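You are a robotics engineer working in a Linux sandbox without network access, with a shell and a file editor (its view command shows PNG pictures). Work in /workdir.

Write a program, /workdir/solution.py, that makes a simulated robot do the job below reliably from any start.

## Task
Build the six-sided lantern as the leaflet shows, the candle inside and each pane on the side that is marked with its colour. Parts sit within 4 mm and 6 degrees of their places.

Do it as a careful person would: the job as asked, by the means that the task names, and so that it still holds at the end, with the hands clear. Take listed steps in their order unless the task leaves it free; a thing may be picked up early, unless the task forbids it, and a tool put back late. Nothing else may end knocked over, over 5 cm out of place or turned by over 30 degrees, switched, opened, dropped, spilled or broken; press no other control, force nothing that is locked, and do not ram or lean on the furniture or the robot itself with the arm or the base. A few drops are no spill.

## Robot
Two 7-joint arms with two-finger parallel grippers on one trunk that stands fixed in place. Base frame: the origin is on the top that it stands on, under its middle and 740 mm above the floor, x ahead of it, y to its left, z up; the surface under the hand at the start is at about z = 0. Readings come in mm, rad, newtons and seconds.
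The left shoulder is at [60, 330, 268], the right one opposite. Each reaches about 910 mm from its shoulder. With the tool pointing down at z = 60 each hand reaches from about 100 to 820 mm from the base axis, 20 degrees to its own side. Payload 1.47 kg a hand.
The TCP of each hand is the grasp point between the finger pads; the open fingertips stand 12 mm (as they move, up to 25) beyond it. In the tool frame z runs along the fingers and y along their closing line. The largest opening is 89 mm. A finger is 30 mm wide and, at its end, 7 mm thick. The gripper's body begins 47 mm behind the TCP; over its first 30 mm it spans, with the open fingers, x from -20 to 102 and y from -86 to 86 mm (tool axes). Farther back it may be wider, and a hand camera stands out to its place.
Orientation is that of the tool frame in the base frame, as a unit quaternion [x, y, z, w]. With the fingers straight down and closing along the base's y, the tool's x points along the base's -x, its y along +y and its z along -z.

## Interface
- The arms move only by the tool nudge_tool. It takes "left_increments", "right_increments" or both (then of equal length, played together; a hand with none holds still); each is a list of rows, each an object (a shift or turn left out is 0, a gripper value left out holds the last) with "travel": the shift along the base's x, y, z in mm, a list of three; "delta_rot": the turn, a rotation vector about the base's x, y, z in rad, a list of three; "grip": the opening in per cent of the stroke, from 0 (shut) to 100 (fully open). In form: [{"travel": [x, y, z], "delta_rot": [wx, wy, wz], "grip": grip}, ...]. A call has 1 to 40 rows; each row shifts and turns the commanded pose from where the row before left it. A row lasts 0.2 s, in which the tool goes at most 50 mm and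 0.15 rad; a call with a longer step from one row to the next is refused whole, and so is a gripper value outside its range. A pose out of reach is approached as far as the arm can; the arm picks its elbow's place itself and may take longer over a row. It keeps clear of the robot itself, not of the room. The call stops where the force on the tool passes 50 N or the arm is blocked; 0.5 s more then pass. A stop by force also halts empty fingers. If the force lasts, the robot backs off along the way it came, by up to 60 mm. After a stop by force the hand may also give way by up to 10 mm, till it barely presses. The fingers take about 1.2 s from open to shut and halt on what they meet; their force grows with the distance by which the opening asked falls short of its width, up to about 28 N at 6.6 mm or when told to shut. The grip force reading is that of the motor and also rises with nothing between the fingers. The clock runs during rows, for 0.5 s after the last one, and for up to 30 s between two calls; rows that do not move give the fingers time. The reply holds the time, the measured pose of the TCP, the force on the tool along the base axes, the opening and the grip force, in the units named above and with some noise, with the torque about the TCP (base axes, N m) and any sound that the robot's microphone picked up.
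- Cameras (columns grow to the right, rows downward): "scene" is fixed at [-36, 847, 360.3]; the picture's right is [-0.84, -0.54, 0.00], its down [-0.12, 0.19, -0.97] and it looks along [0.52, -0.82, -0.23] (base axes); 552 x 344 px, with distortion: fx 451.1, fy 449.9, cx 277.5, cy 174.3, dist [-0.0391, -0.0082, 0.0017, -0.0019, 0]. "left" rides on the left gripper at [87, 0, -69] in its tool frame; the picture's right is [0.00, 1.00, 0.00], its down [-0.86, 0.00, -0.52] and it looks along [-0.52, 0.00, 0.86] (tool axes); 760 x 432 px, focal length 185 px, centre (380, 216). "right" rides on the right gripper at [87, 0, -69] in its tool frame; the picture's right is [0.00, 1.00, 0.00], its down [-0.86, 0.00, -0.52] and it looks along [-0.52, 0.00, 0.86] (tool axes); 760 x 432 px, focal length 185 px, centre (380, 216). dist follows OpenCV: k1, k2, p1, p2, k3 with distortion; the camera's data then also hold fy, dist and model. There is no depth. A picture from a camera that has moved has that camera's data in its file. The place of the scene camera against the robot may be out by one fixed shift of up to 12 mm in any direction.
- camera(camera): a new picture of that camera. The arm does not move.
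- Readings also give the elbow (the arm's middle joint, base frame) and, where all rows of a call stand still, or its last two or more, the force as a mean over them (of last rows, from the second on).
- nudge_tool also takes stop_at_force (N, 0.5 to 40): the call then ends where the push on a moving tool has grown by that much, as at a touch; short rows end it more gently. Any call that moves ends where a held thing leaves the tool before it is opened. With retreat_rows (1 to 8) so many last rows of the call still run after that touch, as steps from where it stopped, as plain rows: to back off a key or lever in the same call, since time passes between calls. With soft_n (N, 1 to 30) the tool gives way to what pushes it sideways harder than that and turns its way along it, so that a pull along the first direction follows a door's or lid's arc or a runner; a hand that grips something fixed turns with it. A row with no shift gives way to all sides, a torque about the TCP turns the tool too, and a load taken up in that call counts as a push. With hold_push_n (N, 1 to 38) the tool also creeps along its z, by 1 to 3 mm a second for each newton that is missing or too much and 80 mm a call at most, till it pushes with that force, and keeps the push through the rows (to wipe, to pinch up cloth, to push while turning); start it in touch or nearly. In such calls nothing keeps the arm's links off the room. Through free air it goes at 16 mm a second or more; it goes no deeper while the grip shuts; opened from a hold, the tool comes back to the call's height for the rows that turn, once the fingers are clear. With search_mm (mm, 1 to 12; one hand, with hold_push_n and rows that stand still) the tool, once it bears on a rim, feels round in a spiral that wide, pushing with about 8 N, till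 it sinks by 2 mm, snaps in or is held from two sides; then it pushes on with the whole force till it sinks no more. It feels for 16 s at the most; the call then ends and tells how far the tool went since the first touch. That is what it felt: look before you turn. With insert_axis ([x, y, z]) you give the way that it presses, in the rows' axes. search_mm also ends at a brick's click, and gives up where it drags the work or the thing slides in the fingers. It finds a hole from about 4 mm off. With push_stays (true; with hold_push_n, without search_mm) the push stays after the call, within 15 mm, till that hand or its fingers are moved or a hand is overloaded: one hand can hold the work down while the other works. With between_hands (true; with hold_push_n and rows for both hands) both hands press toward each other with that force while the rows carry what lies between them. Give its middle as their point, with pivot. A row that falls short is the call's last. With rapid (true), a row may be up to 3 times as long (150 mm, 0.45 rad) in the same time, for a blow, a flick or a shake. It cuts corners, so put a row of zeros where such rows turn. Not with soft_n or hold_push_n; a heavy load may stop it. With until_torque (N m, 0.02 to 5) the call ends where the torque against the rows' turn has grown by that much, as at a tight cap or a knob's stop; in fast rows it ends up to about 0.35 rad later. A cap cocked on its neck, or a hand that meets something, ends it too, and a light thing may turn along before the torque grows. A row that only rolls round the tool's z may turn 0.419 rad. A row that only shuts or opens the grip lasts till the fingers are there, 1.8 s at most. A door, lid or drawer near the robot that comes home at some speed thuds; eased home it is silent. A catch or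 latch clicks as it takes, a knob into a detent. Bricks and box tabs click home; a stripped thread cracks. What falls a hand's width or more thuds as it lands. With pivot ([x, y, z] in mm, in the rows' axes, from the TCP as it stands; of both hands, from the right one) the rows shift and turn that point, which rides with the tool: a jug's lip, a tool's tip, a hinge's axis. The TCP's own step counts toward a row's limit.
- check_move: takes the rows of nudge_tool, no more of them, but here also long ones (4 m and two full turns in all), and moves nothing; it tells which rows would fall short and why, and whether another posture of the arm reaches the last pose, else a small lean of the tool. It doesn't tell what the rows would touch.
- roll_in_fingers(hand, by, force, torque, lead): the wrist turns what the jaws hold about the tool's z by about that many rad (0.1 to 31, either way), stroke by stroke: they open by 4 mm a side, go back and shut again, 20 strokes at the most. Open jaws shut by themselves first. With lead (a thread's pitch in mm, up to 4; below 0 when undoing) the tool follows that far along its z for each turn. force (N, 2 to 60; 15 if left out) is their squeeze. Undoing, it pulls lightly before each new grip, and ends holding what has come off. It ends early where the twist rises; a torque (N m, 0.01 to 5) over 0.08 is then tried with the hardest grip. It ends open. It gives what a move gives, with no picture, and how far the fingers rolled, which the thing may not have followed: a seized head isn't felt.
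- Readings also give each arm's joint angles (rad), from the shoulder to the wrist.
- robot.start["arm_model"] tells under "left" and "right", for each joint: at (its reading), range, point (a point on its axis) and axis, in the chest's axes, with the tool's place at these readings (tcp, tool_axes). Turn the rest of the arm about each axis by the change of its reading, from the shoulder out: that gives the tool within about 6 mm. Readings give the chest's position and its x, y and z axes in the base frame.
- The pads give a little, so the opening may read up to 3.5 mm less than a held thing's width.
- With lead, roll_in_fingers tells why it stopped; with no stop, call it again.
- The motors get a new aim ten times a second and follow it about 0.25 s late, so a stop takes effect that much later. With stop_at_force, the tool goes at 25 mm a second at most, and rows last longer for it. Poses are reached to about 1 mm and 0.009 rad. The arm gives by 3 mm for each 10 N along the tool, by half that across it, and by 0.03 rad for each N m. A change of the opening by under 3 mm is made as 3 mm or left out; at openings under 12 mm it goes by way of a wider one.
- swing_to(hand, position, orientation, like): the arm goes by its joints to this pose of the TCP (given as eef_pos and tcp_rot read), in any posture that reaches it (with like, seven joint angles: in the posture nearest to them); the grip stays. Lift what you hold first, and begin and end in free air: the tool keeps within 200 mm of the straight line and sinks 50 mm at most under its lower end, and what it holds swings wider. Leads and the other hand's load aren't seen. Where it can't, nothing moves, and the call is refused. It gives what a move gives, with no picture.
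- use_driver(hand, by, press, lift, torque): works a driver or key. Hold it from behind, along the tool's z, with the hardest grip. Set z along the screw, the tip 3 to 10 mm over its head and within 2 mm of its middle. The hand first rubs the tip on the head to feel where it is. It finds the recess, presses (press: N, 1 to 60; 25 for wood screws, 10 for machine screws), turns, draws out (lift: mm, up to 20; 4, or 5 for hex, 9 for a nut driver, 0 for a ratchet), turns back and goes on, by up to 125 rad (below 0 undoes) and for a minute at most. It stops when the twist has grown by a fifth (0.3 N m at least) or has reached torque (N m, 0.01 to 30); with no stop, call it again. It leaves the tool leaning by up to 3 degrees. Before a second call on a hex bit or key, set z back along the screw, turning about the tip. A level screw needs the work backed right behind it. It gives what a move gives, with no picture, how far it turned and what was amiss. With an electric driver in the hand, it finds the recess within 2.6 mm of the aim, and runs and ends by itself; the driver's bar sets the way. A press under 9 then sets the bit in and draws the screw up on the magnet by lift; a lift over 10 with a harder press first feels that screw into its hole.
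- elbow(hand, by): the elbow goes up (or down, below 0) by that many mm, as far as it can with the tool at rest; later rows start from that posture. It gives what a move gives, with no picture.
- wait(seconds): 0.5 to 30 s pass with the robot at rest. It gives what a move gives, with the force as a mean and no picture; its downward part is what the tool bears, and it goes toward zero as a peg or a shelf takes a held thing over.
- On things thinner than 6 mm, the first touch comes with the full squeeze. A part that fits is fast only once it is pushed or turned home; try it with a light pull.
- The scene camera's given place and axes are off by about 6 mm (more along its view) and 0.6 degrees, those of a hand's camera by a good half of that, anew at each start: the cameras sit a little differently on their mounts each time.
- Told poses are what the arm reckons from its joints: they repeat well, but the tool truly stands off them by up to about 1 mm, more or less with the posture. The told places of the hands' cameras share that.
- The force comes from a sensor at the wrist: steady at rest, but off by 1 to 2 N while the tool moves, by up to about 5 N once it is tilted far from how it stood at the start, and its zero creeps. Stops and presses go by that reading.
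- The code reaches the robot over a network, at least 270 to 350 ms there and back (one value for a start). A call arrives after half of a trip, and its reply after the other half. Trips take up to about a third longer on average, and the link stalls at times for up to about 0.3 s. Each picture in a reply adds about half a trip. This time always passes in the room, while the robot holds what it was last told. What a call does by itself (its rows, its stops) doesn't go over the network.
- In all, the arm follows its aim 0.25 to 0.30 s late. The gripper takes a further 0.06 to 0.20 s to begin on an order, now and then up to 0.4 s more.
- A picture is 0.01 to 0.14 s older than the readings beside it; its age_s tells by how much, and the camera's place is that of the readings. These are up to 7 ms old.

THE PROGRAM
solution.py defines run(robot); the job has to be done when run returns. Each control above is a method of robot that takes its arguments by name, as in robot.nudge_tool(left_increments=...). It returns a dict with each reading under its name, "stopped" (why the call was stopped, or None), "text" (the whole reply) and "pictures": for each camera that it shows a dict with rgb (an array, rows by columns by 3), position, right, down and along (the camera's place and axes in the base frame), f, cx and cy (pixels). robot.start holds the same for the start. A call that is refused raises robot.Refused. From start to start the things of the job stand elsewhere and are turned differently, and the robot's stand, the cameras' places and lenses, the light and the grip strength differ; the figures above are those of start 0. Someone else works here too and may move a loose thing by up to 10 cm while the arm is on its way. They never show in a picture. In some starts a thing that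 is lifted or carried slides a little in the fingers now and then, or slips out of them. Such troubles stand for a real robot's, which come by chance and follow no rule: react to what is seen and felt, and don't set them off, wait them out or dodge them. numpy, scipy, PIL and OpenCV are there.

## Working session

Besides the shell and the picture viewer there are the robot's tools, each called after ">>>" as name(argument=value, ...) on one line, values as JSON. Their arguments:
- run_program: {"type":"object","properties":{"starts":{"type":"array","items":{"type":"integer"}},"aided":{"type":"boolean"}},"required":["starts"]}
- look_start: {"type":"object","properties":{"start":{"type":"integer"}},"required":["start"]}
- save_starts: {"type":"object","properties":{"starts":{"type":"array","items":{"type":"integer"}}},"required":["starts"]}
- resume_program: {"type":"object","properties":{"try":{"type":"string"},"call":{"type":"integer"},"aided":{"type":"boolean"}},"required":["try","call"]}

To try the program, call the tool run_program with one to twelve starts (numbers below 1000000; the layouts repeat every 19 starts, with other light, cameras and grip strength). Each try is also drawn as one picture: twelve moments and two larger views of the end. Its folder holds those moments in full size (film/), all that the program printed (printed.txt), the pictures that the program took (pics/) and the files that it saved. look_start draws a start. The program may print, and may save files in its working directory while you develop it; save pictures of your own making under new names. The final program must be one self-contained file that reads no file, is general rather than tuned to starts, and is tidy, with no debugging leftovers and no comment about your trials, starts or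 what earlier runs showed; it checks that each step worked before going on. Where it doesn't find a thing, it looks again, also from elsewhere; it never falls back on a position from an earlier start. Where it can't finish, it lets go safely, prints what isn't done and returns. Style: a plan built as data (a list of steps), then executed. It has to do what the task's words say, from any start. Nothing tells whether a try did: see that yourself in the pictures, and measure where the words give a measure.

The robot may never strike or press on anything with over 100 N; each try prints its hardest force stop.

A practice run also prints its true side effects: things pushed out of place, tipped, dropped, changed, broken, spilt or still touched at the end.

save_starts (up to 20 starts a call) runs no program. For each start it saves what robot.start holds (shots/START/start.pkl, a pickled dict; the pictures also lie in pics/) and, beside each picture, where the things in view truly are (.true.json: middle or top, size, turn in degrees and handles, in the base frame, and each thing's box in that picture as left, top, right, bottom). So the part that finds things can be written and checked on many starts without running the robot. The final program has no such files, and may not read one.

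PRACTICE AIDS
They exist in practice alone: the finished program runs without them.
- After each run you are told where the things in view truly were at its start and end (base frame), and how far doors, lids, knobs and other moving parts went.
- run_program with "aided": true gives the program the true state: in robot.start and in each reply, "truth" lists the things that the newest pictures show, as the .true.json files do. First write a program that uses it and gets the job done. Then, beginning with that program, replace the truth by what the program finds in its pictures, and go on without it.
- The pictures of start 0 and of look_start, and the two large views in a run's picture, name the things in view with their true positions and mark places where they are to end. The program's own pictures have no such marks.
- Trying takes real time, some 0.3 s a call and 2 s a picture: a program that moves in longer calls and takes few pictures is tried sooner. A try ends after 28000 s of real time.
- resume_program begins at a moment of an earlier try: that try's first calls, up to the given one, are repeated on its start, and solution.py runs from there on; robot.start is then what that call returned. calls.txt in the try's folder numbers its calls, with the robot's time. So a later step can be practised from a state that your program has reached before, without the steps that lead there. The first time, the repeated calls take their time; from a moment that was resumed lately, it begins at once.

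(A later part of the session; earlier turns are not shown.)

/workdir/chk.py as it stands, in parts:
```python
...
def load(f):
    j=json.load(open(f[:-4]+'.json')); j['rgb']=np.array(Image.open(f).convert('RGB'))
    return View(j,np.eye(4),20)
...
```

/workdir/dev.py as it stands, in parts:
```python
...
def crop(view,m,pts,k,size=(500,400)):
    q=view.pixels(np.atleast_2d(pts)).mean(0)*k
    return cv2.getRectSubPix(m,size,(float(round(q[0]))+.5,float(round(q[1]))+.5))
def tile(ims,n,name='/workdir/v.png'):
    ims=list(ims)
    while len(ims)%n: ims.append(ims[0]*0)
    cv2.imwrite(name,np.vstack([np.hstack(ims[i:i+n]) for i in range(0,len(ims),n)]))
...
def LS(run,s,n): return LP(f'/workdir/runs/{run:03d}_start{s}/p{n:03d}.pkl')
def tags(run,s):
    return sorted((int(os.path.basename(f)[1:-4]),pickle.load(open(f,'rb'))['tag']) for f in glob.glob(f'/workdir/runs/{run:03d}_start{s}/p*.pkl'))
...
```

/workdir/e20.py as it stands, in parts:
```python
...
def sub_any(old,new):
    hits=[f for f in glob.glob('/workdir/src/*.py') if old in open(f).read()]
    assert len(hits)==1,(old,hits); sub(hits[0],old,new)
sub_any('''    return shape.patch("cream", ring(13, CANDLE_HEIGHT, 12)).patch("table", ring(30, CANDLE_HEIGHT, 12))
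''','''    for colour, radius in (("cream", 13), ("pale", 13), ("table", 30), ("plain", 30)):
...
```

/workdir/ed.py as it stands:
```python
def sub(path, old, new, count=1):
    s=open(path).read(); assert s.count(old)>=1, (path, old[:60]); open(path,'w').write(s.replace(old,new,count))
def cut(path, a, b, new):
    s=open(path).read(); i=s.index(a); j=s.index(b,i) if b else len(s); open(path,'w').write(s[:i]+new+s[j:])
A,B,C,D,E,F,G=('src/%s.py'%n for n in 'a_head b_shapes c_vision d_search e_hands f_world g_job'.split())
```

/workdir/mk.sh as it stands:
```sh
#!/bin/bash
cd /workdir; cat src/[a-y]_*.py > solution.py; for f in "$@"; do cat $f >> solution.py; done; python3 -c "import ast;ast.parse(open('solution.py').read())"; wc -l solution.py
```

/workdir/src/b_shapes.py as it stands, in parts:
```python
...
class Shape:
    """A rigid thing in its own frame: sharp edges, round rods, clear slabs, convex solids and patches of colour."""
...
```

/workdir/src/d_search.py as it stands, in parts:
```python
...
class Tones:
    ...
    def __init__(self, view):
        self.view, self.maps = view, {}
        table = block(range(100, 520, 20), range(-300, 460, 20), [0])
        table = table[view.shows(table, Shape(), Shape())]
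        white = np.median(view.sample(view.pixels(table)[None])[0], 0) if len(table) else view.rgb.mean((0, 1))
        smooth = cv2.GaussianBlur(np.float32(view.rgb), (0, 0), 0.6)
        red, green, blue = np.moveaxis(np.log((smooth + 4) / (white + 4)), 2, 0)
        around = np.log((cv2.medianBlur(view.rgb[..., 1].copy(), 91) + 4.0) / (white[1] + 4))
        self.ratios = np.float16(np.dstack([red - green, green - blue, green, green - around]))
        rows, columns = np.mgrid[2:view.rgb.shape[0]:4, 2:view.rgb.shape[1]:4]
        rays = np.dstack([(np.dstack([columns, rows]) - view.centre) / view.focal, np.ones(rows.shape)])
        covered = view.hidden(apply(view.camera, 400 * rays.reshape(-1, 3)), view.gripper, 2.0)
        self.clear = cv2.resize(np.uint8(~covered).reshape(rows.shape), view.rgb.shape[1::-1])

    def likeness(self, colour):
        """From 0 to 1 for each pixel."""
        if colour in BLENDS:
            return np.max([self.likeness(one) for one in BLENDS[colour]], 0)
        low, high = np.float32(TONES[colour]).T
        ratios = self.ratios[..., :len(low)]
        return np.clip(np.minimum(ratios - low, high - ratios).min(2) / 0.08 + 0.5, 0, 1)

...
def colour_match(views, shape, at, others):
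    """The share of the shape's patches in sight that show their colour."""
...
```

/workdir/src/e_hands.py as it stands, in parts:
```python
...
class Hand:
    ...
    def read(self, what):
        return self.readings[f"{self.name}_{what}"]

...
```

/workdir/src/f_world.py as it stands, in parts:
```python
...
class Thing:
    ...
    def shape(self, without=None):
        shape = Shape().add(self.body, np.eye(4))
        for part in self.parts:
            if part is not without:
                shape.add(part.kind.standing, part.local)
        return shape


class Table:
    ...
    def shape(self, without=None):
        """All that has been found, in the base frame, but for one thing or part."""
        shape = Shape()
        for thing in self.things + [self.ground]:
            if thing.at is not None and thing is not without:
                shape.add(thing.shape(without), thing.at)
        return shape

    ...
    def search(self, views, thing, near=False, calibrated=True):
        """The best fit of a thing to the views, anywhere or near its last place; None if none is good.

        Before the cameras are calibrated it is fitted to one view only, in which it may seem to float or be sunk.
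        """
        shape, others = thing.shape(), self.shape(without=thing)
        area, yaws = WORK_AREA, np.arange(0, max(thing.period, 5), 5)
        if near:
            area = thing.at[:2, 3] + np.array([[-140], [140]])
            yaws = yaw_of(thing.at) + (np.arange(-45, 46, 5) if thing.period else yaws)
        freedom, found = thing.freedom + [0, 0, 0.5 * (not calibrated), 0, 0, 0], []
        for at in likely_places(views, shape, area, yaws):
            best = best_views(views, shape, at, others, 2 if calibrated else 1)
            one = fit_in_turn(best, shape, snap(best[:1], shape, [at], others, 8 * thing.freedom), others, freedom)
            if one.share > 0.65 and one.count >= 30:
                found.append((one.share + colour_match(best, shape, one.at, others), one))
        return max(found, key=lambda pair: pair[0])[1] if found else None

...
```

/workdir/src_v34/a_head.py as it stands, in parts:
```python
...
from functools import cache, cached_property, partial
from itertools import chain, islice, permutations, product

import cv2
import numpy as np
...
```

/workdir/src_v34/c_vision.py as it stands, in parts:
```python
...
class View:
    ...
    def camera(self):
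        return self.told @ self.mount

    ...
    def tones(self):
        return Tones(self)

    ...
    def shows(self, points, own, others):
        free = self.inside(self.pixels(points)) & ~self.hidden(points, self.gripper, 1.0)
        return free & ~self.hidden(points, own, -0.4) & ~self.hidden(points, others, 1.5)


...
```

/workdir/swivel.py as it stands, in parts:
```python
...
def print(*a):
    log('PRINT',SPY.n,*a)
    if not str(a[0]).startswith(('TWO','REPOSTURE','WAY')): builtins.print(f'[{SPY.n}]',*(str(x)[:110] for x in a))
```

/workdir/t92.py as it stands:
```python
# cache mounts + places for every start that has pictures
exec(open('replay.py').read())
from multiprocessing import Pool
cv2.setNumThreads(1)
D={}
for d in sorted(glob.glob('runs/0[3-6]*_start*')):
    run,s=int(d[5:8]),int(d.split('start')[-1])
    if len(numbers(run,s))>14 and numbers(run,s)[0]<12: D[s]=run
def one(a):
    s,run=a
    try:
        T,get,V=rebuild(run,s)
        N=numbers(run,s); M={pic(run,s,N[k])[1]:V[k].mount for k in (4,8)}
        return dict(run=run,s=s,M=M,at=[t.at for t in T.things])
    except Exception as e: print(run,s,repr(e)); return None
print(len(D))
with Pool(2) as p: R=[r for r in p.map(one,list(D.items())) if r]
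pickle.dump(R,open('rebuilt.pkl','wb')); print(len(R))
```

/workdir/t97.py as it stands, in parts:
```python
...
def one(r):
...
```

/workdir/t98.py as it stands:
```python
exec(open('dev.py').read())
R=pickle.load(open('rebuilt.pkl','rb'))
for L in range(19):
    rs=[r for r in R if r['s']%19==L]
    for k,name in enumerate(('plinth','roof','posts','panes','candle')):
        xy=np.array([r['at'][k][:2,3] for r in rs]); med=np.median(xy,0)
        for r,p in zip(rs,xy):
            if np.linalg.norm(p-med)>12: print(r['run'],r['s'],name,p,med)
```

View /workdir/v.png

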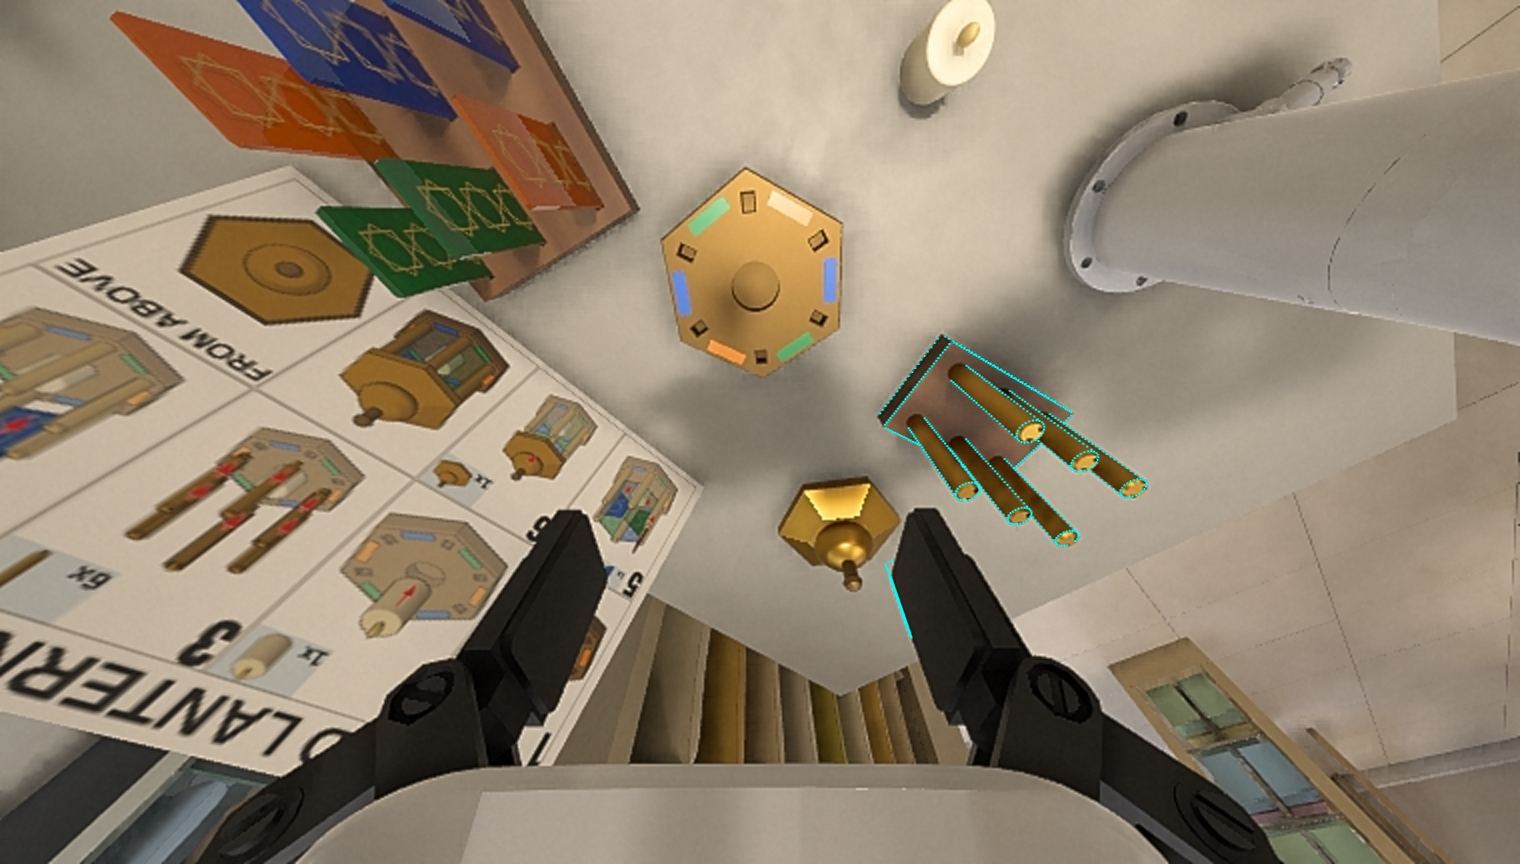

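```bash
cd /workdir && cat > e21.py <<'EOF'
exec(open('/workdir/e20.py').read().split("sub_any('''    return shape.patch")[0])
sub_any('''                found.append((one.share + colour_match(best, shape, one.at, others), one))
''','''                found.append((one.share * one.count / (one.count + 50) + colour_match(best, shape, one.at, others), one))
''')
EOF
python3 e21.py; awk 'length>120' src/*.py; grep -n -B12 -A3 "count + 50" src/f_world.py
```

```text
                found.append((one.share * one.count / (one.count + 50) + colour_match(best, shape, one.at, others), one))
146-        Before the cameras are calibrated it is fitted to one view only, in which it may seem to float or be sunk.
147-        """
148-        shape, others = thing.shape(), self.shape(without=thing)
149-        area, yaws = WORK_AREA, np.arange(0, max(thing.period, 5), 5)
150-        if near:
151-            area = thing.at[:2, 3] + np.array([[-140], [140]])
152-            yaws = yaw_of(thing.at) + (np.arange(-45, 46, 5) if thing.period else yaws)
153-        freedom, found = thing.freedom + [0, 0, 0.5 * (not calibrated), 0, 0, 0], []
154-        for at in likely_places(views, shape, area, yaws):
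155-            best = best_views(views, shape, at, others, 2 if calibrated else 1)
156-            one = fit_in_turn(best, shape, snap(best[:1], shape, [at], others, 8 * thing.freedom), others, freedom)
157-            if one.share > 0.65 and one.count >= 30:
158:                found.append((one.share * one.count / (one.count + 50) + colour_match(best, shape, one.at, others), one))
159-        return max(found, key=lambda pair: pair[0])[1] if found else None
160-
161-    def track(self, view, thing, load):
```

```bash
cd /workdir && cat > e22.py <<'EOF'
exec(open('/workdir/e20.py').read().split("sub_any('''    return shape.patch")[0])
sub_any('''                found.append((one.share * one.count / (one.count + 50) + colour_match(best, shape, one.at, others), one))
''','''                edge_match = one.share * one.count / (one.count + 50)
                found.append((edge_match + colour_match(best, shape, one.at, others), one))
''')
EOF
python3 e22.py; awk 'length>120' src/*.py; export OMP_NUM_THREADS=1 OPENBLAS_NUM_THREADS=1; python3 t96.py src; python3 t97.py | tail -1
```

```text
src [(('all', 'right'), 94), (('over', 'none'), 51), (('over', 'right'), 40), (('over', 'wrong'), 1), (('single', 'none'), 13), (('single', 'right'), 487)]
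[(('pane holder', 'none'), 4), (('pane holder', 'right'), 181), (('pane holder', 'wrong'), 3), (('plinth', 'right'), 188), (('post holder', 'none'), 3), (('post holder', 'right'), 150), (('roof', 'none'), 8), (('roof', 'right'), 163), (('roof', 'wrong'), 11)]
```

```bash
cd /workdir && cp rebuilt.pkl rebuilt_v34.pkl && export OMP_NUM_THREADS=1 OPENBLAS_NUM_THREADS=1 && python3 t92.py && python3 t98.py && python3 - <<'EOF'
import pickle,numpy as np
A={r['s']:r for r in pickle.load(open('/workdir/rebuilt_v34.pkl','rb'))}; B=pickle.load(open('/workdir/rebuilt.pkl','rb'))
print(len(B),max(np.linalg.norm(a[:2,3]-b[:2,3]) for r in B for a,b in zip(r['at'],A[r['s']]['at'])))
EOF
```

```text
94Shell command timed out.
Tool interaction exceeded 880.0 seconds.
```

```bash

```

```text
(no output)
```

```bash
cd /workdir; pgrep -af t92.py; ls -la rebuilt*.pkl; cmp solution.py sol_v34.py && echo "solution is v34"
```

```text
-rw-r--r-- 1 agent agent 111030 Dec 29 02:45 rebuilt.pkl
-rw-r--r-- 1 agent agent 111030 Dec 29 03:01 rebuilt_v34.pkl
solution is v34
```

```bash
cd /workdir && export OMP_NUM_THREADS=1 OPENBLAS_NUM_THREADS=1 && (nohup python3 t92.py > t92.out 2>&1 &) ; sleep 500; cat t92.out
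```

```text
94
```

```bash
cd /workdir && for i in $(seq 40); do pgrep -f t92.py >/dev/null || break; sleep 10; done; cat t92.out; ps aux --sort=-%cpu | head -6 | cut -c1-160
```

```text
94
USER       PID %CPU %MEM    VSZ   RSS TTY      STAT START   TIME COMMAND
agent     3938  7.2  0.0   7112  2432 ?        R    03:33   0:00 ps aux --sort=-%cpu
root        51  0.9  0.0      0     0 ?        R    Dec27  17:06 [kswapd0]
```

```bash
cd /workdir && pkill -f t92.py; sleep 2; cat > e23.py <<'EOF'
exec(open('/workdir/e20.py').read().split("sub_any('''    return shape.patch")[0])
sub_any('''from itertools import chain, islice, permutations, product
''','''from itertools import chain, islice, permutations, product
from weakref import proxy
''')
sub_any('self.view, self.maps = view, {}','self.view, self.maps = proxy(view), {}')
EOF
python3 e23.py; export OMP_NUM_THREADS=1 OPENBLAS_NUM_THREADS=1; (nohup python3 t92.py > t92.out 2>&1 &) ; sleep 240; ps aux --sort=-%cpu | head -3 | cut -c1-80; sleep 200;  ps aux --sort=-%cpu | head -3 | cut -c1-80; cat t92.out
```

```text
USER       PID %CPU %MEM    VSZ   RSS TTY      STAT START   TIME COMMAND
USER       PID %CPU %MEM    VSZ   RSS TTY      STAT START   TIME COMMAND
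94
```

```bash
cd /workdir && for i in $(seq 30); do pgrep -f t92.py >/dev/null || break; sleep 5; done; cat t92.out; python3 t98.py && python3 - <<'EOF'
import pickle,numpy as np
A={r['s']:r for r in pickle.load(open('/workdir/rebuilt_v34.pkl','rb'))}; B=pickle.load(open('/workdir/rebuilt.pkl','rb'))
print(len(B),max(np.linalg.norm(a[:2,3]-b[:2,3]) for r in B for a,b in zip(r['at'],A[r['s']]['at'])))
EOF
cat swivel.py; cat inject.py
```

```text
94
94
94 2.909873960264597

# ======== development faults: parts are gripped swivelled and too high, unknown to the program
close0,hold0=Hand.close_on,Hand.hold; FAULT={}
def close_on(h,goal,out,grasp):
    rng=FAULT.setdefault('rng',np.random.default_rng(int(abs(SPY.start['left_eef_pos'][0])*10)))
    if grasp.across or lean_of(goal)>5 or goal[2,3]>200: return close0(h,goal,out,grasp)
    big=grasp.width<19
    a=rng.uniform(1.5,9 if big else 4)*rng.choice([-1,1]); dz=rng.uniform(0,6)
    log('PRINT',SPY.n,'SWIVEL %.1f slide %.1f'%(a,dz)); FAULT['on']=True
    goal=raised(goal,dz)@twist([0,0,0,0,a,0])
    h.glide(raised(goal,40))
    return close0(h,goal,out,grasp)
def hold(h,held,seemed=None):
    if FAULT.pop('on',False): held=inverse(h.grasp.tool)
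    hold0(h,held,seemed)
Hand.close_on,Hand.hold=close_on,hold
def print(*a):
    log('PRINT',SPY.n,*a)
    if not str(a[0]).startswith(('TWO','REPOSTURE','WAY')): builtins.print(f'[{SPY.n}]',*(str(x)[:110] for x in a))

# ======== development faults
put0=Builder.put; DONE=set(); PICK={}
def put(B,hand,seat):
    n=sum(p.fitted for p in B.table.parts)
    if not PICK:
        rng=np.random.default_rng(int(abs(B.table.plinth.at[0,3])*1000))
        PICK.update(rng=rng,drops={int(rng.integers(1,7)),int(rng.integers(7,10)),int(rng.integers(10,13)),int(rng.choice([0,13,rng.integers(1,7)]))})
    if n not in DONE and seat.thing is B.table.plinth:
        DONE.add(n); rng=PICK['rng']
        if n in PICK['drops']:
            end=at_height(seat.thing.at@seat.local@inverse(hand.held),280)
            path=hand.arc(hand.at,end); u=rng.uniform(-0.2,1.1); k=max(0,int(min(u,1)*len(path))-2)
            rows=rows_along(hand.at,path); still=[{"travel":[0,0,0]}]
            hand.send(rows[:k]+[dict(r,grip=min(100,(hand.grasp.width+14)/0.89)) for r in (rows[k:k+4] if u>0 else still*3)])
            hand.grip(hand.grasp.opening)
            raise Trouble('INJECTED DROP u %.2f'%u)
    return put0(B,hand,seat)
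Builder.put=put
```

```bash
cd /workdir && ./mk.sh spy.py
```

```text
2098 solution.py
```

>>> run_program(starts=[117,119,120], aided=true)

```text
start 117: the program ran to its end; ended at 889 s after 458 calls; force stops 0; side effects: none; picture: runs/062_start117/film.png
truly, at the start (base frame, mm): lantern plinth middle [429.0, -2.0, 11.0], turned 180.0 degrees; lantern post middle [156.0, 172.0, 70.0], turned -62.0 degrees; lantern post middle [182.0, 123.0, 70.0], turned -62.0 degrees; lantern post middle [207.0, 74.0, 70.0], turned -62.0 degrees; lantern post middle [209.0, 200.0, 70.0], turned -62.0 degrees; lantern post middle [235.0, 151.0, 70.0], turned -62.0 degrees; lantern post middle [260.0, 102.0, 70.0], turned -62.0 degrees; orange pane middle [359.0, -189.0, 62.0], turned -123.0 degrees; green pane middle [406.0, -219.0, 62.0], turned -123.0 degrees; blue pane middle [314.0, -260.0, 62.0], turned -123.0 degrees; orange pane middle [406.0, -319.0, 62.0], turned -123.0 degrees; green pane middle [449.0, -247.0, 62.0], turned -123.0 degrees; blue pane middle [360.0, -290.0, 62.0], turned -123.0 degrees; flameless votive middle [260.0, -4.0, 34.0], turned -114.0 degrees; lantern roof middle [457.0, 353.0, 51.0], turned -152.0 degrees; leaflet middle [658.0, -32.0, 133.0], turned -91.0 degrees
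truly, at the end (base frame, mm): lantern plinth middle [429.0, -2.0, 11.0], turned 180.0 degrees; lantern post middle [399.0, -54.0, 70.0], turned -120.0 degrees; lantern post middle [459.0, -54.0, 70.0], turned -61.0 degrees; lantern post middle [460.0, 50.0, 70.0], turned 60.0 degrees; lantern post middle [369.0, -2.0, 70.0], turned -180.0 degrees; lantern post middle [400.0, 50.0, 70.0], turned 120.0 degrees; lantern post middle [489.0, -3.0, 70.0], turned -1.0 degrees; green pane middle [428.0, -54.0, 76.0], turned 179.0 degrees; blue pane middle [474.0, -29.0, 76.0], turned -120.0 degrees; green pane middle [430.0, 50.0, 76.0], turned 179.0 degrees; blue pane middle [384.0, 24.0, 76.0], turned -121.0 degrees; lantern roof middle [430.0, -2.0, 173.0], turned 180.0 degrees; pane holder middle [381.0, -253.0, 12.0], turned -123.0 degrees; post holder middle [208.0, 137.0, 11.0], turned -62.0 degrees; leaflet middle [658.0, -32.0, 133.0], turned -91.0 degrees
[458] The lantern is built.
time 889.3 cpu 26

start 119: the program ran to its end; ended at 953 s after 480 calls; force stops 0; side effects: none; picture: runs/062_start119/film.png
truly, at the start (base frame, mm): lantern plinth middle [319.0, 146.0, 11.0], turned 169.0 degrees; lantern post middle [209.0, 437.0, 70.0], turned -73.0 degrees; lantern post middle [225.0, 385.0, 70.0], turned -73.0 degrees; lantern post middle [241.0, 332.0, 70.0], turned -73.0 degrees; lantern post middle [266.0, 455.0, 70.0], turned -73.0 degrees; lantern post middle [283.0, 402.0, 70.0], turned -73.0 degrees; lantern post middle [299.0, 350.0, 70.0], turned -73.0 degrees; orange pane middle [353.0, -1.0, 62.0], turned -109.0 degrees; green pane middle [404.0, -19.0, 62.0], turned -109.0 degrees; blue pane middle [325.0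, -80.0, 62.0], turned -109.0 degrees; orange pane middle [429.0, -117.0, 62.0], turned -109.0 degrees; green pane middle [453.0, -36.0, 62.0], turned -109.0 degrees; blue pane middle [377.0, -98.0, 62.0], turned -109.0 degrees; flameless votive middle [139.0, 134.0, 34.0], turned -145.0 degrees; lantern roof middle [451.0, 418.0, 51.0], turned 23.0 degrees; leaflet middle [609.0, 45.0, 133.0], turned -93.0 degrees
truly, at the end (base frame, mm): lantern plinth middle [319.0, 146.0, 11.0], turned 169.0 degrees; lantern post middle [339.0, 90.0, 70.0], turned -71.0 degrees; lantern post middle [280.0, 101.0, 70.0], turned -131.0 degrees; lantern post middle [261.0, 157.0, 70.0], turned 169.0 degrees; lantern post middle [378.0, 135.0, 70.0], turned -11.0 degrees; lantern post middle [300.0, 203.0, 70.0], turned 109.0 degrees; lantern post middle [359.0, 191.0, 70.0], turned 49.0 degrees; green pane middle [309.0, 95.0, 76.0], turned -10.0 degrees; blue pane middle [358.0, 112.0, 76.0], turned -131.0 degrees; green pane middle [329.0, 197.0, 76.0], turned -11.0 degrees; blue pane middle [280.0, 180.0, 76.0], turned -131.0 degrees; lantern roof middle [318.0, 145.0, 173.0], turned -11.0 degrees; post holder middle [254.0, 393.0, 11.0], turned -73.0 degrees; leaflet middle [609.0, 45.0, 133.0], turned -93.0 degrees; pane holder middle [389.0, -58.0, 12.0], turned -109.0 degrees
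[236] TWO SIDES post s0.25 [-4.6 -2.2 -0.2 -0.3  1.   0. ] [424.  55. 265.] err [ 0.8 -1.2  2.2] lean 0.7/1 yaw 150/151
[276] TWO SIDES pane s0.27 [-1.3 -0.4 -4.1  0.  -0.9  1.1] [418. -55. 271.] err [ 0.1 -0.9  1.7] lean 1.0/0 yaw 1/-180
[480] The lantern is built.
time 952.9 cpu 37

start 120: the program ran to its end; ended at 1229 s after 599 calls; force stops 0; side effects: none; picture: runs/062_start120/film.png
truly, at the start (base frame, mm): lantern plinth middle [409.0, -72.0, 11.0], turned 174.0 degrees; lantern post middle [284.0, 264.0, 70.0], turned -82.0 degrees; lantern post middle [293.0, 210.0, 70.0], turned -82.0 degrees; lantern post middle [301.0, 155.0, 70.0], turned -82.0 degrees; lantern post middle [344.0, 273.0, 70.0], turned -82.0 degrees; lantern post middle [352.0, 219.0, 70.0], turned -82.0 degrees; lantern post middle [360.0, 164.0, 70.0], turned -82.0 degrees; orange pane middle [265.0, -212.0, 62.0], turned -113.0 degrees; green pane middle [316.0, -233.0, 62.0], turned -113.0 degrees; blue pane middle [232.0, -289.0, 62.0], turned -113.0 degrees; orange pane middle [333.0, -332.0, 62.0], turned -113.0 degrees; green pane middle [363.0, -254.0, 62.0], turned -113.0 degrees; blue pane middle [283.0, -311.0, 62.0], turned -113.0 degrees; flameless votive middle [118.0, 237.0, 34.0], turned 164.0 degrees; lantern roof middle [567.0, 306.0, 51.0], turned -74.0 degrees; pane holder middle [297.0, -271.0, 12.0], turned -113.0 degrees
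truly, at the end (base frame, mm): lantern plinth middle [409.0, -72.0, 11.0], turned 174.0 degrees; lantern post middle [349.0, -65.0, 70.0], turned 173.0 degrees; lantern post middle [385.0, -17.0, 70.0], turned 114.0 degrees; lantern post middle [433.0, -127.0, 70.0], turned -67.0 degrees; lantern post middle [373.0, -120.0, 70.0], turned -126.0 degrees; lantern post middle [469.0, -78.0, 70.0], turned -6.0 degrees; orange pane middle [361.0, -92.0, 76.0], turned -66.0 degrees; green pane middle [403.0, -123.0, 76.0], turned 174.0 degrees; blue pane middle [451.0, -102.0, 76.0], turned -127.0 degrees; blue pane middle [367.0, -40.0, 76.0], turned -126.0 degrees; lantern roof middle [409.0, -72.0, 173.0], turned -126.0 degrees; pane holder middle [297.0, -271.0, 12.0], turned -113.0 degrees; post holder middle [322.0, 214.0, 11.0], turned -82.0 degrees; leaflet middle [644.0, -83.0, 133.0], turned -81.0 degrees
[229] stopped follow<glide<rise<take<fetch stopped in row 8 (left hand): the held thing left the tool; the comman [359.5, 165.0, 245.4]
[229] post: the left arm did not get there (stopped in row 8 (left hand): the held thing left the tool; the commanded pose is now the measured one)
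[245] FOUND ('table', '[ 244. -158.    9.] err [ 1.7  1.3 -0.1] lean 90.0/90 yaw 97/97') 
[247] WAY move right cost 633 lean 0
[276] FOUND ('table', '[248.   1.   9.] err [-1.5  1.2 -0.2] lean 90.0/90 yaw 55/55') 
[279] WAY pass left cost 300 lean 0
[292] REPOSTURE left travel<pass_over<fetch
[302] TWO SIDES post s0.37 [-1.4 -0.2 -0.2 -0.2  0.5  0. ] [419. -56. 257.] err [-1.   1.7 -1. ] lean 1.0/0 yaw -49/-86
[304] WAY seat right cost 60 lean 1
[330] JAM post 11.3
[394] TWO SIDES pane s0.42 [  0.1  -0.2 -25.6   0.2   0.4   0.3] [420. -55. 248.] err [ 0.1  0.8 -0.5] lean 0.8/0 yaw 0/180
[520] stopped follow<glide<rise<take<fetch stopped in row 5 (right hand): the held thing left the tool; the comma [330.6, -331.3, 192.3]
[520] orange pane: the right arm did not get there (stopped in row 5 (right hand): the held thing left the tool; the commanded pose is now the measured one)
[536] FOUND ('table', '[ 326. -329.   62.] err [-1.2  0.9  0.1] lean 4.6/5 yaw 68/-113') 
[538] WAY seat right cost 0 lean 5
[597] The lantern is built.
time 1229.2 cpu 109
```

```bash
cd /workdir && ./mk.sh
```

```text
2017 solution.py
```

```bash
cd /workdir && sed "s/int(rng.choice(\[0,13,rng.integers(1,7)\]))/0/" inject.py > inject0.py && grep -c "),0})" inject0.py && ./mk.sh spy.py inject0.py
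```

```text
1
2117 solution.py
```

>>> run_program(starts=[127,128,129,130], aided=true)

```text
start 127: the program ran to its end; ended at 531 s after 151 calls; force stops 0; side effects: none; picture: runs/063_start127/film.png
truly, at the start (base frame, mm): lantern plinth middle [367.0, 56.0, 11.0], turned 112.0 degrees; lantern post middle [108.0, 210.0, 70.0], turned -77.0 degrees; lantern post middle [121.0, 157.0, 70.0], turned -77.0 degrees; lantern post middle [133.0, 103.0, 70.0], turned -77.0 degrees; lantern post middle [166.0, 224.0, 70.0], turned -77.0 degrees; lantern post middle [179.0, 171.0, 70.0], turned -77.0 degrees; lantern post middle [192.0, 117.0, 70.0], turned -77.0 degrees; orange pane middle [317.0, -120.0, 62.0], turned -100.0 degrees; green pane middle [371.0, -130.0, 62.0], turned -100.0 degrees; blue pane middle [302.0, -203.0, 62.0], turned -100.0 degrees; orange pane middle [410.0, -223.0, 62.0], turned -100.0 degrees; green pane middle [422.0, -139.0, 62.0], turned -100.0 degrees; blue pane middle [356.0, -213.0, 62.0], turned -100.0 degrees; flameless votive middle [215.0, -73.0, 34.0], turned 22.0 degrees; lantern roof middle [448.0, 380.0, 51.0], turned -110.0 degrees; leaflet middle [589.0, -16.0, 133.0], turned -87.0 degrees
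truly, at the end (base frame, mm): lantern plinth middle [367.0, 56.0, 11.0], turned 112.0 degrees; lantern post middle [108.0, 210.0, 70.0], turned -77.0 degrees; lantern post middle [121.0, 157.0, 70.0], turned -77.0 degrees; lantern post middle [133.0, 103.0, 70.0], turned -77.0 degrees; lantern post middle [166.0, 224.0, 70.0], turned -77.0 degrees; lantern post middle [179.0, 171.0, 70.0], turned -77.0 degrees; lantern post middle [192.0, 117.0, 70.0], turned -77.0 degrees; orange pane middle [317.0, -120.0, 62.0], turned -100.0 degrees; green pane middle [371.0, -130.0, 62.0], turned -100.0 degrees; blue pane middle [302.0, -203.0, 62.0], turned -100.0 degrees; orange pane middle [410.0, -223.0, 62.0], turned -100.0 degrees; green pane middle [422.0, -139.0, 62.0], turned -100.0 degrees; blue pane middle [356.0, -213.0, 62.0], turned -100.0 degrees; flameless votive middle [214.0, 418.0, 19.0], turned 20.0 degrees; lantern roof middle [448.0, 380.0, 51.0], turned -110.0 degrees; pane holder middle [362.0, -171.0, 12.0], turned -100.0 degrees
[48] SOUND ['heard: thud']
[49] candle: INJECTED DROP u 1.08
[83] FOUND None [('flameless votive', [214.0, 418.0, 19.0], 20.0, 90)]
[116] FOUND None [('flameless votive', [214.0, 418.0, 19.0], 20.0, 90)]
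[149] FOUND None [('flameless votive', [214.0, 418.0, 19.0], 20.0, 90)]
[149] Stopped: no hand gets at the next part.
[151] Not done: candle, post, post, post, post, post, post, blue pane, green pane, orange pane, blue pane, green pane, orange pane, roof.
time 530.6 cpu 290

start 128: the program ran to its end; ended at 2351 s after 1016 calls; force stops 0; side effects: none; picture: runs/063_start128/film.png
truly, at the start (base frame, mm): lantern plinth middle [260.0, -1.0, 11.0], turned 85.0 degrees; lantern post middle [280.0, 283.0, 70.0], turned -112.0 degrees; lantern post middle [259.0, 232.0, 70.0], turned -112.0 degrees; lantern post middle [239.0, 181.0, 70.0], turned -112.0 degrees; lantern post middle [336.0, 260.0, 70.0], turned -112.0 degrees; lantern post middle [315.0, 209.0, 70.0], turned -112.0 degrees; lantern post middle [294.0, 158.0, 70.0], turned -112.0 degrees; orange pane middle [279.0, -224.0, 62.0], turned -68.0 degrees; green pane middle [331.0, -203.0, 62.0], turned -68.0 degrees; blue pane middle [310.0, -302.0, 62.0], turned -68.0 degrees; orange pane middle [413.0, -261.0, 62.0], turned -68.0 degrees; green pane middle [378.0, -184.0, 62.0], turned -68.0 degrees; blue pane middle [362.0, -281.0, 62.0], turned -68.0 degrees; flameless votive middle [427.0, -94.0, 34.0], turned 175.0 degrees; lantern roof middle [532.0, 325.0, 51.0], turned 134.0 degrees; leaflet middle [582.0, -48.0, 133.0], turned -88.0 degrees
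truly, at the end (base frame, mm): lantern plinth middle [260.0, -1.0, 11.0], turned 85.0 degrees; lantern post middle [205.0, -26.0, 70.0], turned -155.0 degrees; lantern post middle [210.0, 34.0, 70.0], turned 146.0 degrees; lantern post middle [255.0, -60.0, 70.0], turned -94.0 degrees; lantern post middle [264.0, 60.0, 70.0], turned 85.0 degrees; lantern post middle [309.0, -34.0, 70.0], turned -35.0 degrees; lantern post middle [314.0, 25.0, 70.0], turned 24.0 degrees; orange pane middle [282.0, -47.0, 76.0], turned -154.0 degrees; green pane middle [311.0, -5.0, 76.0], turned -94.0 degrees; orange pane middle [237.0, 47.0, 76.0], turned 25.0 degrees; green pane middle [208.0, 4.0, 76.0], turned -94.0 degrees; lantern roof middle [260.0, -1.0, 173.0], turned 85.0 degrees; pane holder middle [344.0, -243.0, 12.0], turned -68.0 degrees; post holder middle [287.0, 221.0, 11.0], turned -112.0 degrees; leaflet middle [582.0, -48.0, 133.0], turned -88.0 degrees
 3 (right hand): the held thing left the tool; the commanded pose is now the measured one)
[394] FOUND ('table', '[268. 122.   9.] err [-1.4  0.6 -0.2] lean 90.0/90 yaw 66/66') 
[396] WAY move right cost 735 lean 40
[424] FOUND ('table', '[373.  -6.   9.] err [-0.4 -0.3 -0.1] lean 90.0/90 yaw 10/-170') 
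[426] WAY pass right cost 300 lean 0
[446] TWO SIDES post s0.27 [ 0.9  0.2 -0.6 -0.  -0.1  0. ] [420.  58. 255.] err [-0.6  0.4  0.5] lean 0.1/0 yaw 50/103
[448] WAY seat left cost 0 lean 0
[464] stopped follow<travel<offer<put<put stopped in row 7 (left hand): the held thing left the tool; the comman [286.1, 55.8, 285.9]
[464] SOUND ['heard: thud']
[464] post: the left arm did not get there (stopped in row 7 (left hand): the held thing left the tool; the commanded pose is now the measured one)
[479] FOUND ('table', '[268. 118.   9.] err [-0.4  1.1 -0. ] lean 90.0/90 yaw 83/-97') 
[482] WAY move left cost 727 lean 0
[510] FOUND ('table', '[382. 385.   9.] err [-0.5  1.  -0.2] lean 90.0/90 yaw -160/-160') 
[512] WAY pass left cost 300 lean 0
[527] REPOSTURE left travel<pass_over<fetch
[537] TWO SIDES post s0.35 [-1.1 -0.3 -3.1  0.2 -0.1  0. ] [419. -56. 253.] err [-0.8 -0.3 -3.6] lean 0.3/0 yaw 48/-88
[539] WAY seat right cost 85 lean 10
[645] SOUND ['heard: thud']
[646] blue pane: INJECTED DROP u 0.82
[661] FOUND ('table', '[ 311. -119.   18.] err [-0.9 -0.5  3.2] lean 75.5/77 yaw 12/-169') 
[663] WAY move right cost 633 lean 16
[671] stopped grip<close_on<close_in<take<fetch stopped in row 1 (right hand): the held thing left the tool; the comma [318.3, -143.2, 48.5]
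[673] blue pane: the fingers did not get hold of it
[688] FOUND ('table', '[ 303. -122.   19.] err [ 0.3 -0.5  4.1] lean 74.4/78 yaw 4/-178') 
[690] WAY move right cost 622 lean 17
[720] FOUND ('table', '[349. 123.  19.] err [-0.3  0.5  5.3] lean 73.5/104 yaw -124/-122') 
[723] WAY pass left cost 300 lean 17
[736] REPOSTURE left travel<pass_over<fetch
[746] TWO SIDES pane s0.33 [ 0.6  3.5  1.5 -0.2  0.1 -1.6] [421. -60. 261.] err [-1.4 -0.5 -1.1] lean 0.5/0 yaw 179/179
[748] WAY seat right cost 0 lean 0
[920] SOUND ['heard: thud']
[921] orange pane: INJECTED DROP u 0.41
[936] FOUND ('table', '[ 432. -110.    2.] err [-0.4 -0.3  0. ] lean 90.0/90 yaw -87/-87') 
[939] WAY pass left cost 300 lean 0
[959] TWO SIDES pane s0.30 [-0.5 -0.7 -0.5 -0.1  0.2  0.1] [420. -62. 260.] err [-0.5 -0.1 -1. ] lean 0.2/180 yaw 0/0
[961] WAY seat right cost 0 lean 0
[1016] The lantern is built.
time 2350.8 cpu 378

start 129: the program ran to its end; ended at 1819 s after 832 calls; force stops 0; side effects: none; picture: runs/063_start129/film.png
truly, at the start (base frame, mm): lantern plinth middle [200.0, -16.0, 11.0], turned -12.0 degrees; lantern post middle [306.0, 285.0, 70.0], turned -122.0 degrees; lantern post middle [277.0, 239.0, 70.0], turned -122.0 degrees; lantern post middle [248.0, 192.0, 70.0], turned -122.0 degrees; lantern post middle [357.0, 254.0, 70.0], turned -122.0 degrees; lantern post middle [328.0, 207.0, 70.0], turned -122.0 degrees; lantern post middle [299.0, 160.0, 70.0], turned -122.0 degrees; orange pane middle [223.0, -163.0, 62.0], turned -120.0 degrees; green pane middle [271.0, -190.0, 62.0], turned -120.0 degrees; blue pane middle [181.0, -236.0, 62.0], turned -120.0 degrees; orange pane middle [277.0, -291.0, 62.0], turned -120.0 degrees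; green pane middle [315.0, -216.0, 62.0], turned -120.0 degrees; blue pane middle [229.0, -263.0, 62.0], turned -120.0 degrees; flameless votive middle [389.0, 9.0, 34.0], turned 44.0 degrees; lantern roof middle [520.0, 326.0, 51.0], turned 45.0 degrees; pane holder middle [248.0, -226.0, 12.0], turned -120.0 degrees
truly, at the end (base frame, mm): lantern plinth middle [200.0, -16.0, 11.0], turned -12.0 degrees; lantern post middle [160.0, -61.0, 70.0], turned -132.0 degrees; lantern post middle [181.0, 41.0, 70.0], turned 108.0 degrees; lantern post middle [142.0, -4.0, 70.0], turned 168.0 degrees; lantern post middle [259.0, -28.0, 70.0], turned -12.0 degrees; lantern post middle [240.0, 29.0, 70.0], turned 48.0 degrees; lantern post middle [219.0, -73.0, 70.0], turned -72.0 degrees; orange pane middle [250.0, 1.0, 76.0], turned -72.0 degrees; green pane middle [189.0, -67.0, 76.0], turned 168.0 degrees; blue pane middle [239.0, -50.0, 76.0], turned -132.0 degrees; orange pane middle [151.0, -32.0, 76.0], turned -72.0 degrees; blue pane middle [162.0, 19.0, 76.0], turned -131.0 degrees; lantern roof middle [200.0, -16.0, 173.0], turned -11.0 degrees; post holder middle [302.0, 223.0, 11.0], turned -122.0 degrees; pane holder middle [248.0, -226.0, 12.0], turned -120.0 degrees; leaflet middle [657.0, -35.0, 133.0], turned -88.0 degrees
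le', '[227.  86.  23.] err [ 1.  -1.   1.5] lean 74.9/74 yaw 151/-111') 
[259] WAY pass left cost 300 lean 21
[279] TWO SIDES post s0.35 [ 0.  -0.2 -0.7 -1.9 -1.5  0. ] [420. -54. 258.] err [ 0.3  0.8 -0.3] lean 2.6/3 yaw 150/-75
[281] WAY seat right cost 0 lean 2
[388] SOUND ['heard: thud']
[389] blue pane: INJECTED DROP u 0.07
[407] FOUND ('table', '[ 142. -140.    2.] err [-0.7 -0.7  0. ] lean 90.0/90 yaw -149/-148') 
[409] WAY pass right cost 300 lean 0
[419] stopped follow<glide<rise<take<fetch stopped in row 1 (right hand): the held thing left the tool; the comma [134.0, -130.6, 52.6]
[419] blue pane: the right arm did not get there (stopped in row 1 (right hand): the held thing left the tool; the commanded pose is now the measured one)
[437] FOUND ('table', '[ 140. -143.    2.] err [-0.5 -0.6  0. ] lean 90.0/90 yaw 29/-150') 
[439] WAY pass right cost 300 lean 0
[451] REPOSTURE right travel<pass_over<fetch
[461] TWO SIDES pane s0.42 [   0.4    0.7  110.9 -179.6   -0.6    0. ] [420.  62. 259.] err [ 0.6 -0.9 -0.3] lean 0.6/179 yaw 180/0
[463] WAY seat left cost 0 lean 1
[492] TWO SIDES pane s0.43 [-1.1  0.5 -4.7 -0.2 -0.2  0.9] [420.  54. 271.] err [ 1.3 -1.4  0.6] lean 0.6/180 yaw -179/0
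[654] SOUND ['heard: thud']
[655] orange pane: INJECTED DROP u 0.80
[672] FOUND ('table', '[ 296. -167.   26.] err [-0.8 -2.4  0. ] lean 90.0/90 yaw 6/-174') 
[674] WAY pass right cost 300 lean 0
[686] REPOSTURE right travel<pass_over<fetch
[696] TWO SIDES pane s0.24 [-0.2  0.3  0.  -0.3 -0.1  0.3] [420.  63. 260.] err [ 0.7 -0.5 -1.2] lean 0.4/179 yaw 0/-180
[698] WAY seat left cost 0 lean 0
[712] stopped follow<travel<offer<put<put stopped in row 10 (left hand): the held thing left the tool; the comma [297.7, 9.1, 291.1]
[712] SOUND ['heard: thud']
[712] orange pane: the left arm did not get there (stopped in row 10 (left hand): the held thing left the tool; the commanded pose is now the measured one)
[727] FOUND ('table', '[264.  70.   5.] err [-0.3 -0.1  3. ] lean 90.0/90 yaw 69/70') 
[729] WAY pass right cost 333 lean 7
[749] TWO SIDES pane s0.39 [  -0.4   -0.2  107.9 -179.2    0.5   -0.5] [420.  60. 293.] err [ 1.  -1.2 -0.2] lean 0.7/180 yaw 0/0
[751] WAY seat left cost 0 lean 1
[777] TWO SIDES pane s0.35 [ 0.6 -0.2  0.5 -0.  -0.1 -0.1] [421.  55. 274.] err [ 1.7 -1.   0.3] lean 0.2/179 yaw -0/0
[786] TWO SIDES pane s0.38 [ 1.3 -0.2 -4.5  0.3 -0.7  0.5] [419.  55. 269.] err [ 1.2 -1.3  0.2] lean 0.5/179 yaw 0/0
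[832] The lantern is built.
time 1819.3 cpu 244

start 130: the program ran to its end; ended at 1710 s after 768 calls; force stops 0; side effects: none; picture: runs/063_start130/film.png
truly, at the start (base frame, mm): lantern plinth middle [290.0, 22.0, 11.0], turned 19.0 degrees; lantern post middle [271.0, 306.0, 70.0], turned -105.0 degrees; lantern post middle [257.0, 253.0, 70.0], turned -105.0 degrees; lantern post middle [243.0, 200.0, 70.0], turned -105.0 degrees; lantern post middle [329.0, 291.0, 70.0], turned -105.0 degrees; lantern post middle [315.0, 237.0, 70.0], turned -105.0 degrees; lantern post middle [301.0, 184.0, 70.0], turned -105.0 degrees; orange pane middle [188.0, -142.0, 62.0], turned -114.0 degrees; green pane middle [238.0, -164.0, 62.0], turned -114.0 degrees; blue pane middle [154.0, -218.0, 62.0], turned -114.0 degrees; orange pane middle [254.0, -264.0, 62.0], turned -114.0 degrees; green pane middle [285.0, -186.0, 62.0], turned -114.0 degrees; blue pane middle [204.0, -241.0, 62.0], turned -114.0 degrees; flameless votive middle [459.0, 84.0, 34.0], turned 147.0 degrees; lantern roof middle [506.0, 301.0, 51.0], turned 92.0 degrees; post holder middle [286.0, 245.0, 11.0], turned -105.0 degrees
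truly, at the end (base frame, mm): lantern plinth middle [290.0, 22.0, 11.0], turned 19.0 degrees; lantern post middle [234.0, 2.0, 70.0], turned -161.0 degrees; lantern post middle [245.0, 61.0, 70.0], turned 141.0 degrees; lantern post middle [279.0, -37.0, 70.0], turned -101.0 degrees; lantern post middle [347.0, 41.0, 70.0], turned 21.0 degrees; lantern post middle [302.0, 81.0, 70.0], turned 79.0 degrees; lantern post middle [336.0, -18.0, 70.0], turned -42.0 degrees; blue pane middle [240.0, 31.0, 76.0], turned -101.0 degrees; green pane middle [307.0, -27.0, 76.0], turned -161.0 degrees; blue pane middle [341.0, 11.0, 76.0], turned -101.0 degrees; lantern roof middle [290.0, 21.0, 173.0], turned 19.0 degrees; post holder middle [286.0, 245.0, 11.0], turned -105.0 degrees; pane holder middle [220.0, -202.0, 12.0], turned -114.0 degrees; leaflet middle [629.0, -50.0, 133.0], turned -90.0 degrees
[48] SOUND ['heard: thud']
[49] candle: INJECTED DROP u 0.76
[65] FOUND ('table', '[444. 115.  22.] err [-0.7  0.6  2.8] lean 85.6/90 yaw -6/82') 
[68] WAY move left cost 662 lean 21
[97] FOUND ('table', '[409. -81.  24.] err [-0.7 -1.5  5.5] lean 80.6/90 yaw 70/160') 
[100] WAY pass left cost 300 lean 9
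[120] TWO SIDES candle s0.38 [-0.7 -0.5 -2.  -0.7 -2.5 -0. ] [419. -48. 281.] err [-0.   0.7 -0.7] lean 2.7/3 yaw 90/135
[122] WAY seat right cost 0 lean 3
[306] SOUND ['heard: thud']
[307] post: INJECTED DROP u 0.95
[323] FOUND ('table', '[405. -19.  18.] err [-0.7 -0.5 -0.9] lean 81.1/100 yaw 73/169') 
[325] WAY pass right cost 311 lean 9
[337] REPOSTURE right travel<pass_over<fetch
[347] TWO SIDES post s0.41 [-1.3 -2.7  0.1 -1.8  0.6 -0. ] [421.  52. 267.] err [-0.8  0.5  1.7] lean 1.9/2 yaw -146/90
[349] WAY seat left cost 60 lean 2
[395] SOUND ['heard: thud']
[396] blue pane: INJECTED DROP u 0.62
[419] FOUND ('table', '[ 188. -208.   50.] err [ 0.3  0.  -0.5] lean 90.0/90 yaw 156/175') 
[419] NO WAY ways
[449] WAY move right cost 662 lean 22
[461] REPOSTURE right travel<lay_down<free_hands<look_for
[479] FOUND ('table', '[ 402. -260.   26.] err [-1.2  0.5 -0.5] lean 90.0/90 yaw -105/-15') 
[481] WAY pass right cost 300 lean 0
[501] TWO SIDES pane s0.57 [ -3.4  -0.6 114.8 180.    1.3   2.6] [421.  53. 253.] err [-0.9  1.1 -1.2] lean 1.6/2 yaw -91/90
[503] WAY seat left cost 0 lean 2
[581] SOUND ['heard: thud']
[582] orange pane: INJECTED DROP u -0.02
[597] FOUND ('table', '[ 254. -265.   62.] err [-1.  -0.9  0.2] lean 4.8/5 yaw -115/-114') 
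[599] WAY seat right cost 0 lean 5
[613] stopped follow<glide<rise<take<fetch stopped in row 7 (right hand): the held thing left the tool; the comma [260.7, -267.4, 211.4]
[613] orange pane: the right arm did not get there (stopped in row 7 (right hand): the held thing left the tool; the commanded pose is now the measured one)
[629] FOUND ('table', '[ 253. -251.   66.] err [-0.9 -0.7  0.4] lean 17.9/18 yaw -117/-116') 
[631] WAY seat right cost 0 lean 18
[654] TWO SIDES pane s0.42 [-3.8  0.1 -4.2 -0.1  1.2  0.3] [422. -54. 269.] err [-0.7 -0.4  0.3] lean 1.2/1 yaw -180/-180
[688] TWO SIDES pane s0.41 [  0.1  -0.2 -24.8  -0.1   0.3   0.1] [420. -55. 249.] err [-0.7  0.1 -0.7] lean 0.5/0 yaw -0/180
[768] The lantern is built.
time 1710.2 cpu 245
```

```bash
cd /workdir && ./mk.sh
```

```text
2017 solution.py
```

```bash
cd /workdir && cat > t100.py <<'EOF'
exec(open('dev.py').read())
tg=[(n,t) for n,t in tags(63,127) if 49<n<=83]; print([n for n,t in tg])
V=[LS(63,127,n) for n,t in tg]; ims=[]
c=np.array([214,418,19.])
for (n,t),v in zip(tg,V):
    ok=v.shows(c[None],Shape(),Shape())[0]
    print(n,v.rec['hand'],v.camera[:3,3].round(),ok,np.linalg.norm(v.camera[:3,3]-c).round())
    if ok:
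        m=cv2.resize(v.rgb[...,::-1],None,fx=3,fy=3,interpolation=cv2.INTER_CUBIC); m=crop(v,m,c,3,(300,300)); cv2.putText(m,str(n),(3,20),0,0.7,(0,0,255),2)
        l=cv2.cvtColor(cv2.resize(np.uint8(255*v.tones.likeness('pale')),None,fx=3,fy=3),cv2.COLOR_GRAY2BGR)
        ims+=[m,crop(v,l,c,3,(300,300))]
tile(ims,6)
EOF
python3 t100.py
```

```text
[53, 55, 57, 59, 61, 63, 65, 67, 69, 71, 73, 76, 79, 81, 83]
53 left [324.  26. 342.] True 520.0
55 left [406.  21. 342.] True 547.0
57 left [398. 102. 343.] False 488.0
59 right [ 543. -247.  398.] True 833.0
61 left [533. 178. 393.] True 547.0
63 left [500. 477. 392.] True 473.0
65 right [534. -52. 398.] True 684.0
67 right [ 373. -243.  367.] True 764.0
69 left [374. 372. 363.] True 382.0
71 left [520. 256. 362.] True 487.0
73 left [409.  86. 363.] True 516.0
76 right [466. -65. 368.] False 647.0
79 left [461.  -3. 362.] True 597.0
81 left [370. 407. 363.] True 378.0
83 right [336.  15. 368.] False 547.0
```

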